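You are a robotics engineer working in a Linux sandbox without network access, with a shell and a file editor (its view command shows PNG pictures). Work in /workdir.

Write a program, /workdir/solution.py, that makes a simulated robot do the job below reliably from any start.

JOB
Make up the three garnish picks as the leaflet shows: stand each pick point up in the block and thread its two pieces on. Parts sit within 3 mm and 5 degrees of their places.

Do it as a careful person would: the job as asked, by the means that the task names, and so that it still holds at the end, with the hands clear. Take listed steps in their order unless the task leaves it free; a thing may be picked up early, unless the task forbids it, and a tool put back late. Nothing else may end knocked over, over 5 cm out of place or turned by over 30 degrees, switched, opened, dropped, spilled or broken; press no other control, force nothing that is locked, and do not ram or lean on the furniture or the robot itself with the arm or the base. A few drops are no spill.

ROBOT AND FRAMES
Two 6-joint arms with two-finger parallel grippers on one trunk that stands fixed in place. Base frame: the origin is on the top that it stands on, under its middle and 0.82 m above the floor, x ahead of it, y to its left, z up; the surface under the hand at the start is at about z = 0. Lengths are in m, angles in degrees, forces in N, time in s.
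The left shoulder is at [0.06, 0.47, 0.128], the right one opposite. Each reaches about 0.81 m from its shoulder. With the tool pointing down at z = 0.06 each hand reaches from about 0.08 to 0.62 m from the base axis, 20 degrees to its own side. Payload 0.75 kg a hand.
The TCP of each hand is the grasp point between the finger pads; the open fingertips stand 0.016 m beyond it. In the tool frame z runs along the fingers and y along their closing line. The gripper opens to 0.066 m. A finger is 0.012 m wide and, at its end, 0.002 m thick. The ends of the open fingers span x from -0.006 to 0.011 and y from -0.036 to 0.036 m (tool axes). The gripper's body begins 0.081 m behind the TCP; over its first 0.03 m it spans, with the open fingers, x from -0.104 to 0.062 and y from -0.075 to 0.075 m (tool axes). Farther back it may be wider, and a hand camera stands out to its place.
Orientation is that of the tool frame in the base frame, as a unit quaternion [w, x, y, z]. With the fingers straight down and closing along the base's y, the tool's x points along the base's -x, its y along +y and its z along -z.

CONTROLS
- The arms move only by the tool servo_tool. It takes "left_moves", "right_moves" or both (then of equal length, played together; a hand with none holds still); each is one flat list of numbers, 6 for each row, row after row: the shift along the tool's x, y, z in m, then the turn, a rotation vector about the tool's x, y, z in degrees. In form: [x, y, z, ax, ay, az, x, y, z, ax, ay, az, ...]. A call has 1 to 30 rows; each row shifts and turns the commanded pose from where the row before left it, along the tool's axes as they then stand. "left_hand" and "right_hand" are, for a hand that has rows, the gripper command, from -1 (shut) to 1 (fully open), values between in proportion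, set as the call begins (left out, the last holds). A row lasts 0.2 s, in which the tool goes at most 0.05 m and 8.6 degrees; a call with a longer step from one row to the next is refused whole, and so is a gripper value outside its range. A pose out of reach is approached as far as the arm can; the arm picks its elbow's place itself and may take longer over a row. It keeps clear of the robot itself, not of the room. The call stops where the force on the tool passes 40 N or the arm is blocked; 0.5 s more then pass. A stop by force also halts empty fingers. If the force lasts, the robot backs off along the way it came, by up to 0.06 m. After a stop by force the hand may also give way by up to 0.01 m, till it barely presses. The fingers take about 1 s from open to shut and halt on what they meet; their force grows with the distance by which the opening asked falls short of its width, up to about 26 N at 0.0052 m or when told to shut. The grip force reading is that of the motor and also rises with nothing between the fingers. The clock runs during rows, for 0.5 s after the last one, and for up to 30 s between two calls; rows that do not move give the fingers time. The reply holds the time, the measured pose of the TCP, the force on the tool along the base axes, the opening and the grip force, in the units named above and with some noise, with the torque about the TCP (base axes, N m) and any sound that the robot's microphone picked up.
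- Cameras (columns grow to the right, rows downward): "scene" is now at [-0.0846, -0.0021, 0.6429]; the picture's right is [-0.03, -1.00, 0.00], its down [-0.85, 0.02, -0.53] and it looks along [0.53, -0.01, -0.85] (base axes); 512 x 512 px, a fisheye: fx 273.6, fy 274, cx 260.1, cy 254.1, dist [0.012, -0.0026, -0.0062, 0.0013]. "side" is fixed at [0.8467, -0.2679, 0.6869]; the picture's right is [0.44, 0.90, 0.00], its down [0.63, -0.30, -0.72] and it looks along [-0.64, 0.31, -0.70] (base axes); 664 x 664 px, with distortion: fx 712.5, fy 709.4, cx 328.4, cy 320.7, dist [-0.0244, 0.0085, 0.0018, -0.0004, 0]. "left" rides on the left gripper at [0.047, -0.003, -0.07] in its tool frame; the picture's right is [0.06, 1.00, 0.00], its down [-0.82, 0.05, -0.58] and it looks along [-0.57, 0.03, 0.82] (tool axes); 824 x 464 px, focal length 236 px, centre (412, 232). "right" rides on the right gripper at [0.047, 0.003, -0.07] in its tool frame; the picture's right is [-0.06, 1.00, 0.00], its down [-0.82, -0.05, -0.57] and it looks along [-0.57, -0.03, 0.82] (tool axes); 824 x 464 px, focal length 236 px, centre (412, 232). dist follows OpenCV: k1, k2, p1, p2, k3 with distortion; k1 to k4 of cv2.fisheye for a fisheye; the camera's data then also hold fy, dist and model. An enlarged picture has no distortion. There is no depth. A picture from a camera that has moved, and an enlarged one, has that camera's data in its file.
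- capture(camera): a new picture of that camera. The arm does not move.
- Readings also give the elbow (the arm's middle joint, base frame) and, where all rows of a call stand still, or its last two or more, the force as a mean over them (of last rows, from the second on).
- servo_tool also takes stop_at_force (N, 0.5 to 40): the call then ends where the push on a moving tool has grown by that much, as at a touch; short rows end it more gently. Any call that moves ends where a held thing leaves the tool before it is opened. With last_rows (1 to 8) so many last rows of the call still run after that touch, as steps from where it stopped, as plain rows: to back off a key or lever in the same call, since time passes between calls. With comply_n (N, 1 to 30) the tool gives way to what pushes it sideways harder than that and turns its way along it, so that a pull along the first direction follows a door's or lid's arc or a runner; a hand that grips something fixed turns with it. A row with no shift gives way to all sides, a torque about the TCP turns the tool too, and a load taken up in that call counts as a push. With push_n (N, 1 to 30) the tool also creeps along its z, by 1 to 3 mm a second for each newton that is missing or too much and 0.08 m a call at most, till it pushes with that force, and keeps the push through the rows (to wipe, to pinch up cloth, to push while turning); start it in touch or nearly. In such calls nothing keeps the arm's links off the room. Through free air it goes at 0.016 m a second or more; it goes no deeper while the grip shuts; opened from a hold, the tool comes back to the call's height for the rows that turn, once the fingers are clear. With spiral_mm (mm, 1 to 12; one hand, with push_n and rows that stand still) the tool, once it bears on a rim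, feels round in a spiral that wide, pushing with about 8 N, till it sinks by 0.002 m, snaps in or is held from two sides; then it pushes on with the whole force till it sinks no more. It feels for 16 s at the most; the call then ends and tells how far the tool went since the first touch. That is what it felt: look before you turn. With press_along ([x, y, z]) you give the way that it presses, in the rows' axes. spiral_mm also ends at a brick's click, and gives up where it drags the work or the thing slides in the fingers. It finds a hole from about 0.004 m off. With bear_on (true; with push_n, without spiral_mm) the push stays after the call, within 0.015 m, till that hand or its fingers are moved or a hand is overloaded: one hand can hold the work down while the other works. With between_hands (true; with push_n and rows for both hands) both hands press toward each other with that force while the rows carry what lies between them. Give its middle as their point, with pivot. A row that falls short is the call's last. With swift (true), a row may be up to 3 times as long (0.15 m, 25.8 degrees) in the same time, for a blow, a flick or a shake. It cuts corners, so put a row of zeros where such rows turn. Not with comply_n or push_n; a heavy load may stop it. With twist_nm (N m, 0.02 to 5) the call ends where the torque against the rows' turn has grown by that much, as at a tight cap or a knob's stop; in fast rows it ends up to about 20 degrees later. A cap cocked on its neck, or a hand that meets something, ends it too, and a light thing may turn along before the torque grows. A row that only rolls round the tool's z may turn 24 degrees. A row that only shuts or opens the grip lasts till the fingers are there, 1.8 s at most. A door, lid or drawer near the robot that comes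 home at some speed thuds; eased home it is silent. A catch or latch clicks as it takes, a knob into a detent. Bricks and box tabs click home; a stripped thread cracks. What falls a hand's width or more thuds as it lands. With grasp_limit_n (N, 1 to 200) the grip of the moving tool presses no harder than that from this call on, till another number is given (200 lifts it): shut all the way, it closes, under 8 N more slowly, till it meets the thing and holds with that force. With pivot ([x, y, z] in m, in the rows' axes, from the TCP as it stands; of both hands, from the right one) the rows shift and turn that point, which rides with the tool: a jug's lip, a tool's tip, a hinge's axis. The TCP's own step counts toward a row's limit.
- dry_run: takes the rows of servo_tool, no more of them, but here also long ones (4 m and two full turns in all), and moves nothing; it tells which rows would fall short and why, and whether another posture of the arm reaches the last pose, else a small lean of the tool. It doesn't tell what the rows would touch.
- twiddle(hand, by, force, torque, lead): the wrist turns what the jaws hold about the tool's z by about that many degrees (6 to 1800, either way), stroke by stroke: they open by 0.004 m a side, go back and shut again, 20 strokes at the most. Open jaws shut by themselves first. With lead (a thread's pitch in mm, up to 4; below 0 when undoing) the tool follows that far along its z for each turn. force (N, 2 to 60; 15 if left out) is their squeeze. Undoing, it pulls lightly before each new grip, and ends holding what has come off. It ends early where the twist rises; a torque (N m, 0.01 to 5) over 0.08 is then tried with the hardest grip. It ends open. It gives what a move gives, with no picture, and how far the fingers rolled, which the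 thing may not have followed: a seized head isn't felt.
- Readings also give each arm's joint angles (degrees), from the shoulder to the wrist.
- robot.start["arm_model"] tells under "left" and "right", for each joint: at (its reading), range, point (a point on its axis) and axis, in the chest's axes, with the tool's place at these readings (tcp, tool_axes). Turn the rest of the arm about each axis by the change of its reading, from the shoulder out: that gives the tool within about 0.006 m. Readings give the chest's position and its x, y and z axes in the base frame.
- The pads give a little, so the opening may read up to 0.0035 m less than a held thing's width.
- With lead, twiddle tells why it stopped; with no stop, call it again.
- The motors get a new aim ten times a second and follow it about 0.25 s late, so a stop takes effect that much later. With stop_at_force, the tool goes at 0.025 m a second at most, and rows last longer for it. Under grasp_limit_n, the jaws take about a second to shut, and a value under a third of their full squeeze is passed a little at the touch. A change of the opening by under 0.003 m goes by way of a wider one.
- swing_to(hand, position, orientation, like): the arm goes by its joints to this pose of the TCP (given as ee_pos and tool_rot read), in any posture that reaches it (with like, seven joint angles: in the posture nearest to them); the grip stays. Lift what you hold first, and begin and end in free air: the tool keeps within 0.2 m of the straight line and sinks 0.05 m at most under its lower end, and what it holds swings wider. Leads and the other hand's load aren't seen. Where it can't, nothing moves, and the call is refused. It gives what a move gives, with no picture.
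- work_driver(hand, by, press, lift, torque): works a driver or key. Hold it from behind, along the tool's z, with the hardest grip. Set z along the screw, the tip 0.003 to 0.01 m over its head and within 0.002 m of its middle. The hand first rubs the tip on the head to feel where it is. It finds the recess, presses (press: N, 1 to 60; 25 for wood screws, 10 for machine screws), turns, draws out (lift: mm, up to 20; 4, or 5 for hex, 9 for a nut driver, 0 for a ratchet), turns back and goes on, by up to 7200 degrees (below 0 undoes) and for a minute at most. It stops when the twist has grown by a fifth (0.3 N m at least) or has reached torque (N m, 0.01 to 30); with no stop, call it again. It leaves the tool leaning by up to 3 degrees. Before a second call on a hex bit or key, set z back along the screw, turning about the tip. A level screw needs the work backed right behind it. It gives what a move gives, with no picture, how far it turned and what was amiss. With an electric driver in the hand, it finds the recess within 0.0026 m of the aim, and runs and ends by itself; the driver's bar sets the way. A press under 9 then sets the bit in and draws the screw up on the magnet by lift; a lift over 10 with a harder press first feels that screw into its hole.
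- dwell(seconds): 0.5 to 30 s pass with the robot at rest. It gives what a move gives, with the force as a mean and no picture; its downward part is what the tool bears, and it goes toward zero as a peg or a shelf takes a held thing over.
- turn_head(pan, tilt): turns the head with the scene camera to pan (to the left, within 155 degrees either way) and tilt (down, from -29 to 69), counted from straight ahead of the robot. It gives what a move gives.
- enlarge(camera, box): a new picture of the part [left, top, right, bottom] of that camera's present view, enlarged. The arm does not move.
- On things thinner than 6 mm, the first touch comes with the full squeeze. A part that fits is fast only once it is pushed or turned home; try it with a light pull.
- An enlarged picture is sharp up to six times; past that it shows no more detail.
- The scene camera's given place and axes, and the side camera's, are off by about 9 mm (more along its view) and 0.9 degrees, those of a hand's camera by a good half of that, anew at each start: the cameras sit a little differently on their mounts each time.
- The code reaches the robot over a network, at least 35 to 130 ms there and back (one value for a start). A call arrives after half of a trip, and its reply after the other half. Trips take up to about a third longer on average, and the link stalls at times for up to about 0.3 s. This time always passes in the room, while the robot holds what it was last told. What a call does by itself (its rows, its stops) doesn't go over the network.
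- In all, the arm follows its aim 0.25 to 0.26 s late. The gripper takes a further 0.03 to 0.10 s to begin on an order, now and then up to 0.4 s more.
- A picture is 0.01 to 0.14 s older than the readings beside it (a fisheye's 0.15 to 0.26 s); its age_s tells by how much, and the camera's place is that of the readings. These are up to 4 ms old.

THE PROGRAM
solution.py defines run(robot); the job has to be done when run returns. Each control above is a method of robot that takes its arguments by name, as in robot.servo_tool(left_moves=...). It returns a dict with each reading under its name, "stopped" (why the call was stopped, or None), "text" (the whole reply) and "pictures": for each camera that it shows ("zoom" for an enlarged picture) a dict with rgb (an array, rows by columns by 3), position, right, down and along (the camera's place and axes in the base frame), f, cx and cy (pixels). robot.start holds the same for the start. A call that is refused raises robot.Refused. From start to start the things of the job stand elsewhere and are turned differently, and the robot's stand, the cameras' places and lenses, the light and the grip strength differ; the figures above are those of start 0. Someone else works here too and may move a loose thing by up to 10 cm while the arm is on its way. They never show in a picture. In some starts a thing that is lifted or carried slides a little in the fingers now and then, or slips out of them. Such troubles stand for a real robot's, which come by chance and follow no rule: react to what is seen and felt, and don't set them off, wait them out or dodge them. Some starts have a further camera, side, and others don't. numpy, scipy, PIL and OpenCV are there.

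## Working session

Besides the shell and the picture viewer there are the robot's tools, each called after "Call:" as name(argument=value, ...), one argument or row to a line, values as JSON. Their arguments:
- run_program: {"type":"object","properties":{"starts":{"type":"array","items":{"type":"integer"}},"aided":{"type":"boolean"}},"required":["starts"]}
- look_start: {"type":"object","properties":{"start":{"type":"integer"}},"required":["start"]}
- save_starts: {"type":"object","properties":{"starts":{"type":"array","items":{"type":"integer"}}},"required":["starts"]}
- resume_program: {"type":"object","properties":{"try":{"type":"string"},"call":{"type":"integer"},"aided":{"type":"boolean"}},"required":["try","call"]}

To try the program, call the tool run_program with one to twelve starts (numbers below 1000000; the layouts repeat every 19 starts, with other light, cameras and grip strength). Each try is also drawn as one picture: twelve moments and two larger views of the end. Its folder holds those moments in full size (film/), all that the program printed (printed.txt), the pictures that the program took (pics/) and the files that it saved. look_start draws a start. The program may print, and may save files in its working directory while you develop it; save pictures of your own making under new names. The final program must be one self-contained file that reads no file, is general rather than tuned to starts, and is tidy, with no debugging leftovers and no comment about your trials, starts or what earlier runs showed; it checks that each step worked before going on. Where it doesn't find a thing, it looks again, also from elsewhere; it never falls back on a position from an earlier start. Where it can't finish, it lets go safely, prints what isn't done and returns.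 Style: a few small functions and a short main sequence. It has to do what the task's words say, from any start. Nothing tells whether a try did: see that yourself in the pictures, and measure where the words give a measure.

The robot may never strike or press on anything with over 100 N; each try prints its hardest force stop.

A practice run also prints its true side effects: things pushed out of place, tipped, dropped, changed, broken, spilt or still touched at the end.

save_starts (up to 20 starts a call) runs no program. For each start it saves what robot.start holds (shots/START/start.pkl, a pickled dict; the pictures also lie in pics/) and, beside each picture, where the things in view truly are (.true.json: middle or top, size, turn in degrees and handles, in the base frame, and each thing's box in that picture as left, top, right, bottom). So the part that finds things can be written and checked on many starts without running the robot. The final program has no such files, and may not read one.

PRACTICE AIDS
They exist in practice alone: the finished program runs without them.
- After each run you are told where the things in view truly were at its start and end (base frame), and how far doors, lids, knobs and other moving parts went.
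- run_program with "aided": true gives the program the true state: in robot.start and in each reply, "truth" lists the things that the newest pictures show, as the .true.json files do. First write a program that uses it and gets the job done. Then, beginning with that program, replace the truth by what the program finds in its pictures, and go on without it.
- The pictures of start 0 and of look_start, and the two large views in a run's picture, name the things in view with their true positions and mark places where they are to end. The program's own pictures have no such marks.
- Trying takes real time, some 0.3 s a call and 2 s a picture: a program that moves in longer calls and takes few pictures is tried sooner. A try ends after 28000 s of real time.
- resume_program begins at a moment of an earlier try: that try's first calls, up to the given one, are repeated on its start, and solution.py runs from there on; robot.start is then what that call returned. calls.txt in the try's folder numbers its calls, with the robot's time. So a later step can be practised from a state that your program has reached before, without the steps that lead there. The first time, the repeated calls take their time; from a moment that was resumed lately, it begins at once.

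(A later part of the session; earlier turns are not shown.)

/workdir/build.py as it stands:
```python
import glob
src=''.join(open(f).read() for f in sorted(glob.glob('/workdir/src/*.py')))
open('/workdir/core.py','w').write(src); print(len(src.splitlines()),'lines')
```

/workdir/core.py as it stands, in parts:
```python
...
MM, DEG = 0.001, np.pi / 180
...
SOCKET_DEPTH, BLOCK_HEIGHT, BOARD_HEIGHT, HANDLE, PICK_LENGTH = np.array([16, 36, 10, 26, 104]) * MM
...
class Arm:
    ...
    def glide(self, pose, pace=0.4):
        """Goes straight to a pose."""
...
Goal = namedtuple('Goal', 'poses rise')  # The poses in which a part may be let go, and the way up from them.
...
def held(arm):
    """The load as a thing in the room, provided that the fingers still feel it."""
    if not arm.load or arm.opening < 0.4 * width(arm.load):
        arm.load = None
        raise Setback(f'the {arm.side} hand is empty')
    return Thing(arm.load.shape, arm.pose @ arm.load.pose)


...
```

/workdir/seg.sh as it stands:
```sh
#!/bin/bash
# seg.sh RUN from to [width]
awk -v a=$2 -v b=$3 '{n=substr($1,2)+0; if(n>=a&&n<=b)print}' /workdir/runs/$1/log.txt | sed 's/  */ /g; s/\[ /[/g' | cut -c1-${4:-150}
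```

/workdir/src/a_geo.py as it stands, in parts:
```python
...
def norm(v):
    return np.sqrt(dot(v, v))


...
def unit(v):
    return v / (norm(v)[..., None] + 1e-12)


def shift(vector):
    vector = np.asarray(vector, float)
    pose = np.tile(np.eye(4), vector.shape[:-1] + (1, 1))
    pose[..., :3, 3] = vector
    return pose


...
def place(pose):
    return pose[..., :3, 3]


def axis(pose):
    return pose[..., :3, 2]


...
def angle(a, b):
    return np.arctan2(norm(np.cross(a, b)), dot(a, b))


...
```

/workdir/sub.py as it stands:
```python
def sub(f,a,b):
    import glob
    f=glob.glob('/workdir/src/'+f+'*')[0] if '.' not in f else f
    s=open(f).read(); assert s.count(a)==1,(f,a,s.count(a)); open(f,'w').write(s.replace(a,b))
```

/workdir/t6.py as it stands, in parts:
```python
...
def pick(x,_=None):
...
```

```bash
cd /workdir && ./seg.sh 026_start115 398 490 130
```

```text
[403 823] NEXT 1 right cherry 0.19 [0.31 -0.22 0.01] 10
[404 830] open 40.0 -> 40.0
[407 838] fit#236 sight<fetch cherry 0.71 [0.02 0.4 -0.09 -4.38 2.27 0.02]
[407 838] fit#237 sight<fetch cherry 0.71 [-0. 0.02 0.02 5.85 4.47 -79.88]
[408 840] open 32.0 -> 32.2
[409 843] glide [-1.4 -0.11 -1.1 ] [0.11 -0.33 0.23]
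[409 843] settle [-1.4 -0.11 -1.1 ] [0.11 -0.33 0.23]
[410 846] glide [0.86 1.94 0.54] [-0.09 0.3 -0.39]
[412 850] settle [0.1 0.52 -0.02] [0. 0.06 -0.16]
[413 852] open 0.0 -> 20.3
[414 856] glide [0.28 0.95 0.88] [0.15 0.17 -0.01]
[415 856] fit#238 sight<in_hand cherry 0.68 [0.66 -0.15 -0.41 -0.9 -6.05 -0. ]
[415 856] fit#239 <genexpr><in_hand cherry 0.17 [-0. 0. -0. 0. 0. 0.]
[415 856] fit#240 <genexpr><in_hand cherry 0.68 [0. -0. 0. 0. -0. -0.]
[415 856] load [2.71 -0.28 9.82] [-0.19 -0.01 -0.98]
[415 856] SETBACK the cherry cannot be placed as it is held
[425 865] SETBACK the cherry cannot be placed as it is held
[432 865] SETBACK the cherry cannot be placed as it is held
[439 865] SETBACK the cherry does not go into its place
[439 865] CHECKPOINT [3, 2, 3]
[441 884] carry tilt 11 [56.71 17.28 96.9 14.94 62.31 -82.82]
[442 888] glide [-1.47 -0.63 0.18] [-0.11 0.03 -0.13]
[447 897] settle [0.63 0.33 0.49] [0.02 -0.02 0.11]
[448 900] open 32.0 -> 32.7
[449 902] glide [0.35 -0.61 -0.52] [-0.18 0.16 0.06]
[460 912] fit#261 sight<identify cherry 0.65 [1.42 0.66 -2.48 0.03 0.33 0. ]
[460 912] fit#262 sight<identify cherry 0.69 [1.21 -0.23 -2.18 0.11 0.54 0. ]
[460 912] NEXT 1 left cherry 0.08 [0.26 -0.08 0.02] 10
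[461 918] open 40.0 -> 39.7
[464 927] fit#263 sight<fetch cherry 0.60 [-0.06 0.2 -0.14 1.28 -0.68 -11.22]
[464 927] fit#264 sight<fetch cherry 0.60 [-0.01 0.02 0.03 1.23 -0.81 49.27]
[465 930] open 32.0 -> 32.3
[466 933] glide [-0.38 1.27 -0.22] [-0.11 0.21 -0.29]
[466 933] settle [-0.38 1.27 -0.22] [-0.11 0.21 -0.29]
[467 936] glide [-0.49 0.83 -0.52] [-0.16 0.11 0.11]
[468 938] settle [0.32 -0.27 0.59] [-0. 0.13 0.1 ]
[469 941] open 0.0 -> 21.9
[470 944] glide [2.07 0.85 -3.2 ] [-0.07 0.2 -0.05]
[471 944] fit#265 sight<in_hand cherry 0.64 [-0.37 -0.34 -1.09 -0.03 1.02 0. ]
[471 944] fit#266 <genexpr><in_hand cherry 0.18 [0. 0. -0. -0. 0. 0.]
[471 944] fit#267 <genexpr><in_hand cherry 0.64 [-0. -0. -0. 0. 0. 0.]
[471 944] load [1.94 0.54 10.63] [-0.19 0. -0.98]
[472 950] carry tilt 19 [-89.32 -3.52 106.3 20.75 78.15 -100.43]
[473 950] fit#268 sight<in_hand cherry 0.71 [0.17 0.06 -0.01 -0. -0.43 0. ]
[473 950] fit#269 <genexpr><in_hand cherry 0.51 [0. 0. -0. -0. 0. 0.]
[473 950] fit#270 <genexpr><in_hand cherry 0.71 [0. 0. -0. -0. -0. 0.]
[473 950] load [2.31 0.63 10.32] [-0.19 -0. -0.98]
[474 950] fit#271 sight<confirm pick's point 0.31 [-0.01 -0.05 0.02 0.96 -0.23 0. ]
[475 950] fit#272 sight<thread pick's point 0.31 [-0.05 0.01 -0.01 -0.65 -0.22 0. ]
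[476 953] glide [0.48 -0.45 -0.51] [-0.17 -0.07 -0.2 ]
[477 955] settle [0.18 0.14 -0.75] [-0.04 -0.09 -0.13]
[478 958] glide [-0.02 0.16 -1. ] [0.04 -0.09 -0.33]
[479 958] fit#273 sight<in_hand cherry 0.68 [-0.35 -0.22 0.01 0.03 0.15 0. ]
[479 958] fit#274 <genexpr><in_hand cherry 0.67 [-0. 0. -0. -0. 0. 0.]
[479 958] fit#275 <genexpr><in_hand cherry 0.68 [-0. 0. -0. 0. 0. -0.]
[479 958] load [2.31 0.63 10.32] [-0.19 -0. -0.98]
[480 963] glide [-0.26 -0.04 0.2 ] [-0.06 -0.18 -0.1 ]
[481 965] open 32.0 -> 32.0
[483 969] glide [-0.16 -0.46 -2.22] [0.04 -0.25 0.21]
[485 976] fit#276 sight<confirm cherry 0.39 [0.42 1.43 0.66 -1.33 -0.61 0. ]
[486 976] END cpu 96 MB 219
```

```bash
cd /workdir && python - <<'E'
from sub import sub
sub('i_','''    """Where the next part is let go. On a sloping block a piece is drawn uphill, which rights its pick."""''','''    """Where the next part is let go."""''')
sub('i_','''    uphill = unit(Z - axis(pick)) * min(0.65 * angle(axis(pick), Z), 5.5 * DEG)
    return Goal(shift(height * (axis(pick) + uphill)) @ pick, (PICK_LENGTH + 32 * MM - height) * axis(pick))''','''    return Goal(pick @ shift(height * Z), (PICK_LENGTH + 32 * MM - height) * axis(pick))''')
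sub('j_','''    arm.glide(shift(place(goal.poses - held(arm).pose)) @ arm.pose, 0.15)
''','''    # In a sloping block the pick may lean downhill. Drawn uphill and eased back, it stands square.
    uphill = (Z - axis(table.block)) * norm(place(goal.poses - pick))
    for offset in (0.75 * uphill + 8 * MM * axis(pick), 0.1 * uphill):
        arm.glide(shift(place(goal.poses - held(arm).pose) + offset) @ arm.pose, 0.15)
''')
E
python build.py; ls runs/026_start100/ck_* runs/026_start115/ck_*; ./seg.sh 026_start62 375 425 150 | grep -v genexpr; cat runs/026_start62/calls.txt | sed -n 386,389p | cut -c1-300
```

```text
1152 lines
runs/026_start100/ck_119.pkl
runs/026_start100/ck_151.pkl
runs/026_start100/ck_184.pkl
runs/026_start100/ck_219.pkl
runs/026_start100/ck_254.pkl
runs/026_start100/ck_288.pkl
runs/026_start100/ck_323.pkl
runs/026_start100/ck_359.pkl
runs/026_start100/ck_370.pkl
runs/026_start100/ck_85.pkl
runs/026_start115/ck_148.pkl
runs/026_start115/ck_178.pkl
runs/026_start115/ck_210.pkl
runs/026_start115/ck_248.pkl
runs/026_start115/ck_281.pkl
runs/026_start115/ck_312.pkl
runs/026_start115/ck_346.pkl
runs/026_start115/ck_357.pkl
runs/026_start115/ck_396.pkl
runs/026_start115/ck_439.pkl
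runs/026_start115/ck_86.pkl
[377 809] NEXT 1 right cherry 0.15 [0.23 -0.2 0.02] 20
[378 816] open 40.0 -> 40.0
[380 821] fit#219 sight<fetch cherry 0.60 [0.19 0.94 -0.5 0.91 1.08 1.59]
[380 821] fit#220 sight<fetch cherry 0.62 [0.06 0.02 -0.1 -0.74 0.77 -79.81]
[381 825] open 32.0 -> 35.5
[382 828] glide [0.03 0.33 -0.36] [0.13 0.14 0.25]
[382 828] settle [0.03 0.33 -0.36] [0.13 0.14 0.25]
[383 831] glide [-0.11 -0.14 -0. ] [0.12 0.02 -0.09]
[384 832] settle [-0.17 -0.03 0.51] [0.17 -0.01 0.13]
[385 835] open 0.0 -> 20.5
[386 839] STOPPED servo_tool stopped in row 12 (right hand): the held thing left the tool; the commanded pose is now the measured one
[387 840] rest_at 1 [-0.13 -0.5 -0.08]
[387 840] SETBACK the right arm was stopped: stopped in row 12 (right hand): the held thing left the tool; the commanded pose is now the measured one
[387 840] CHECKPOINT [3, 2, 3]
[397 846] fit#226 sight<identify cherry 0.64 [1.28 0.22 -1.77 -0.82 -0.2 6.96]
[397 846] fit#227 sight<identify cherry 0.64 [0.84 -0.5 -1.75 -0.7 0.14 7.59]
[397 846] NEXT 1 right cherry 0.16 [0.23 -0.2 0.02] 20
[398 854] open 40.0 -> 39.4
[401 861] fit#228 sight<fetch cherry 0.67 [-0.02 1.73 -1.19 -0.61 -0.86 2.6 ]
[401 861] fit#229 sight<fetch cherry 0.69 [-0.02 0.1 -0.17 -1.75 0.94 129.25]
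[402 864] open 32.0 -> 32.7
[403 867] glide [-0.11 0.16 -1.54] [-0.09 -0.15 0.03]
[403 867] settle [-0.11 0.16 -1.54] [-0.09 -0.15 0.03]
[404 870] glide [0.24 -0.04 0.3 ] [-0.06 0.16 0.28]
[405 872] settle [0.03 0.2 -0.51] [0.04 0.18 -0.06]
[406 874] open 0.0 -> 20.2
[407 878] glide [-0.01 -0.13 0.11] [-0.21 -0.13 -0.46]
[408 878] fit#230 sight<in_hand cherry 0.80 [1.51 -0.05 0.23 0.13 -0.8 -0. ]
[408 878] load [1.91 0.09 9.63] [-0.35 -0. -0.94]
[409 882] carry tilt 18 [79.75 18.57 77.7 7.04 64.41 -46.9 ]
[410 882] fit#233 sight<in_hand cherry 0.74 [0.92 -0.16 0.33 0.04 0.07 0. ]
[410 882] load [1.91 0.09 9.63] [-0.35 -0. -0.94]
[411 882] fit#236 sight<confirm pick's point 0.40 [0.03 0.04 0.03 -0.17 0.83 0. ]
[412 882] fit#237 sight<thread pick's point 0.44 [0.03 0.05 0.02 0.04 0.22 0. ]
[413 886] glide [-0.44 1.45 1.62] [0.22 -0.37 -0.18]
[415 889] settle [0.19 -0.52 -0.46] [-0.09 0.05 -0.11]
[416 893] glide [-0.7 0.21 1.55] [0.06 0.08 -0.09]
[417 893] fit#238 sight<in_hand cherry 0.72 [1.09 0.02 0.31 0.07 0.06 -0. ]
[417 893] load [1.91 0.09 9.63] [-0.35 -0. -0.94]
[418 898] glide [-0.01 0.95 1.07] [-0.06 -0.05 -0.11]
[419 900] open 32.0 -> 32.3
[421 904] glide [0.8 0.4 -0.92] [0.14 -0.03 0.24]
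[424 914] fit#241 sight<confirm cherry 0.49 [1.34 -0.31 1.03 -0.27 0.5 0. ]
[425 914] END cpu 85 MB 217
386 838.9 s servo_tool
387 839.8 s swing_to
388 845.5 s servo_tool
389 846.3 s swing_to
```

```bash
cd /workdir && cp core.py solution.py
```

```text
(no output)
```

Call:
run_program(
  starts=[134,107],
)

```text
start 134: the program ran to its end; ended at 842 s after 404 calls; force stops 0; side effects: none; picture: runs/027_start134/film.png
truly, at the start (base frame, m): pick block middle [0.155, 0.141, 0.023], turned 94.0 degrees; bamboo pick middle [0.294, 0.179, 0.016], turned -91.0 degrees; green olive middle [0.326, -0.081, 0.023], turned -59.0 degrees; black olive middle [0.311, 0.012, 0.022], turned 75.0 degrees; bamboo pick middle [0.294, 0.221, 0.016], turned -91.0 degrees; pitted cherry middle [0.299, 0.13, 0.02], turned -50.0 degrees; pitted cherry middle [0.317, -0.228, 0.011], turned -22.0 degrees; bamboo pick middle [0.295, 0.263, 0.016], turned -91.0 degrees; pearl onion middle [0.245, 0.059, 0.02], turned 157.0 degrees; green olive middle [0.203, -0.053, 0.023], turned 127.0 degrees; teal garnish board middle [0.294, 0.033, 0.005], turned -91.0 degrees; garnish leaflet middle [0.616, 0.035, 0.133], turned -71.0 degrees; top tool unit drawer middle [0.18, -0.022, -0.128], slid to 0.0 (shut 0.0, open 0.475)
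truly, at the end (base frame, m): pick block middle [0.155, 0.141, 0.023], turned 94.0 degrees; bamboo pick middle [0.134, 0.21, 0.076], turned 94.0 degrees; green olive middle [0.144, 0.071, 0.063], turned 162.0 degrees; black olive middle [0.142, 0.071, 0.088], turned 55.0 degrees; bamboo pick middle [0.139, 0.14, 0.076], turned 94.0 degrees; pitted cherry middle [0.14, 0.141, 0.06], turned 26.0 degrees; pitted cherry middle [0.138, 0.14, 0.08], turned 152.0 degrees; bamboo pick middle [0.144, 0.071, 0.076], turned 94.0 degrees; pearl onion middle [0.136, 0.21, 0.06], turned -139.0 degrees; green olive middle [0.132, 0.211, 0.083], turned 161.0 degrees; tumbler middle [0.245, -0.49, 0.046], turned -90.0 degrees; shot glass middle [0.235, 0.63, 0.03], turned -90.0 degrees; coaster middle [0.26, -0.61, 0.003], turned -90.0 degrees; shot glass middle [0.235, 0.71, 0.03], turned -90.0 degrees; coaster middle [0.25, -0.74, 0.003], turned -70.0 degrees; soda button middle [0.065, -0.74, 0.041], slid to -0.0 (shut 0.0, open 0.004)
truly, parts that move: top tool unit drawer slides from 0 (shut) to 475 (open) mm: 0 at the start, 0 to 0 on the way, 0 at the end; soda button slides from 0 (shut) to 4 (open) mm: -0 at the start, -0 to -0 on the way, -0 at the end; second tool unit drawer slides from 0 (shut) to 475 (open) mm: 0 at the start, 0 to 0 on the way, 0 at the end
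Martini: done
Manhattan: done
Gibson: done

start 107: the program ran to its end; ended at 958 s after 459 calls; force stops 0; side effects: none; picture: runs/027_start107/film.png
truly, at the start (base frame, m): pick block middle [0.272, -0.282, 0.018], turned -6.0 degrees; bamboo pick middle [0.316, 0.161, 0.016], turned -92.0 degrees; green olive middle [0.246, -0.112, 0.023], turned 163.0 degrees; black olive middle [0.136, -0.108, 0.012], turned -161.0 degrees; bamboo pick middle [0.318, 0.203, 0.016], turned -92.0 degrees; pitted cherry middle [0.147, 0.154, 0.01], turned -90.0 degrees; pitted cherry middle [0.267, 0.108, 0.02], turned 46.0 degrees; bamboo pick middle [0.32, 0.245, 0.016], turned -92.0 degrees; pearl onion middle [0.262, -0.063, 0.02], turned 98.0 degrees; green olive middle [0.151, -0.032, 0.013], turned -95.0 degrees; teal garnish board middle [0.313, 0.013, 0.005], turned -92.0 degrees; garnish leaflet middle [0.602, -0.075, 0.133], turned -100.0 degrees; tumbler middle [0.245, -0.49, 0.046], turned -90.0 degrees; top tool unit drawer middle [0.18, -0.022, -0.128], slid to 0.0 (shut 0.0, open 0.475); coaster middle [0.26, -0.61, 0.003], turned -90.0 degrees
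truly, at the end (base frame, m): pick block middle [0.272, -0.282, 0.018], turned -6.0 degrees; bamboo pick middle [0.273, -0.274, 0.073], turned -95.0 degrees; green olive middle [0.342, -0.279, 0.08], turned -1.0 degrees; black olive middle [0.202, -0.266, 0.085], turned 8.0 degrees; bamboo pick middle [0.342, -0.28, 0.073], turned -6.0 degrees; pitted cherry middle [0.272, -0.273, 0.077], turned 99.0 degrees; pitted cherry middle [0.272, -0.273, 0.057], turned -109.0 degrees; bamboo pick middle [0.203, -0.267, 0.073], turned 174.0 degrees; pearl onion middle [0.341, -0.28, 0.057], turned -45.0 degrees; green olive middle [0.202, -0.266, 0.06], turned 105.0 degrees; tumbler middle [0.245, -0.49, 0.046], turned -90.0 degrees; shot glass middle [0.235, 0.63, 0.03], turned -90.0 degrees; coaster middle [0.26, -0.61, 0.003], turned -90.0 degrees; shot glass middle [0.235, 0.71, 0.03], turned -90.0 degrees; coaster middle [0.25, -0.74, 0.003], turned -70.0 degrees; soda button middle [0.065, -0.74, 0.041], slid to -0.0 (shut 0.0, open 0.004)
truly, parts that move: top tool unit drawer slides from 0 (shut) to 475 (open) mm: 0 at the start, 0 to 0 on the way, 0 at the end; soda button slides from 0 (shut) to 4 (open) mm: -0 at the start, -0 to -0 on the way, -0 at the end; second tool unit drawer slides from 0 (shut) to 475 (open) mm: 0 at the start, 0 to 0 on the way, 0 at the end; third tool unit drawer slides from 0 (shut) to 475 (open) mm: 0 at the start, 0 to 0 on the way, 0 at the end
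Martini: done
Manhattan: done
Gibson: done
```

View /workdir/runs/027_start134/film.png

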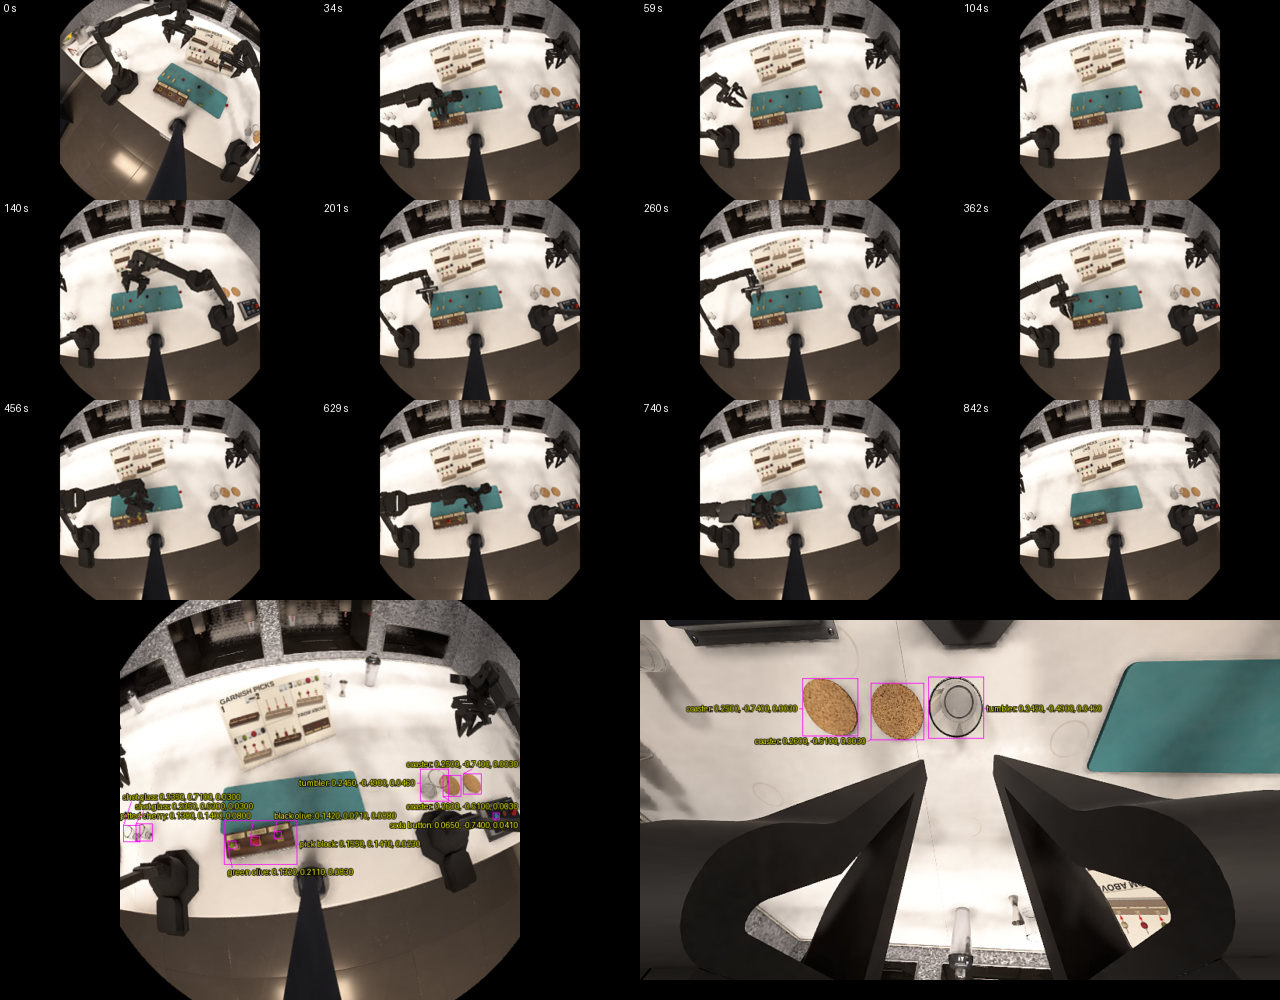

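```bash
cd /workdir; cp solution.py good_027.py; ls runs/027_start134 runs/027_start134/film; ls runs/027_start134/pics | wc -l; du -sh runs; df -h . | tail -1
```

```text
runs/027_start134:
calls.txt
film
film.png
pics
printed.txt
solution.py

runs/027_start134/film:
00_0s.png
01_34s.png
02_59s.png
03_104s.png
04_140s.png
05_201s.png
06_260s.png
07_362s.png
08_456s.png
09_629s.png
10_740s.png
11_842s.png
352
12G	runs
/dev/vda        252G   13G   69G  16% /
```

```bash
cd /workdir && (cat hdr.py; echo "def run(robot): full(dev.Robot(robot))") > solution.py; rm -rf runs/01[0-9]_*/pics runs/02[0-5]_*/pics; du -sh runs
```

```text
8.4G	runs
```

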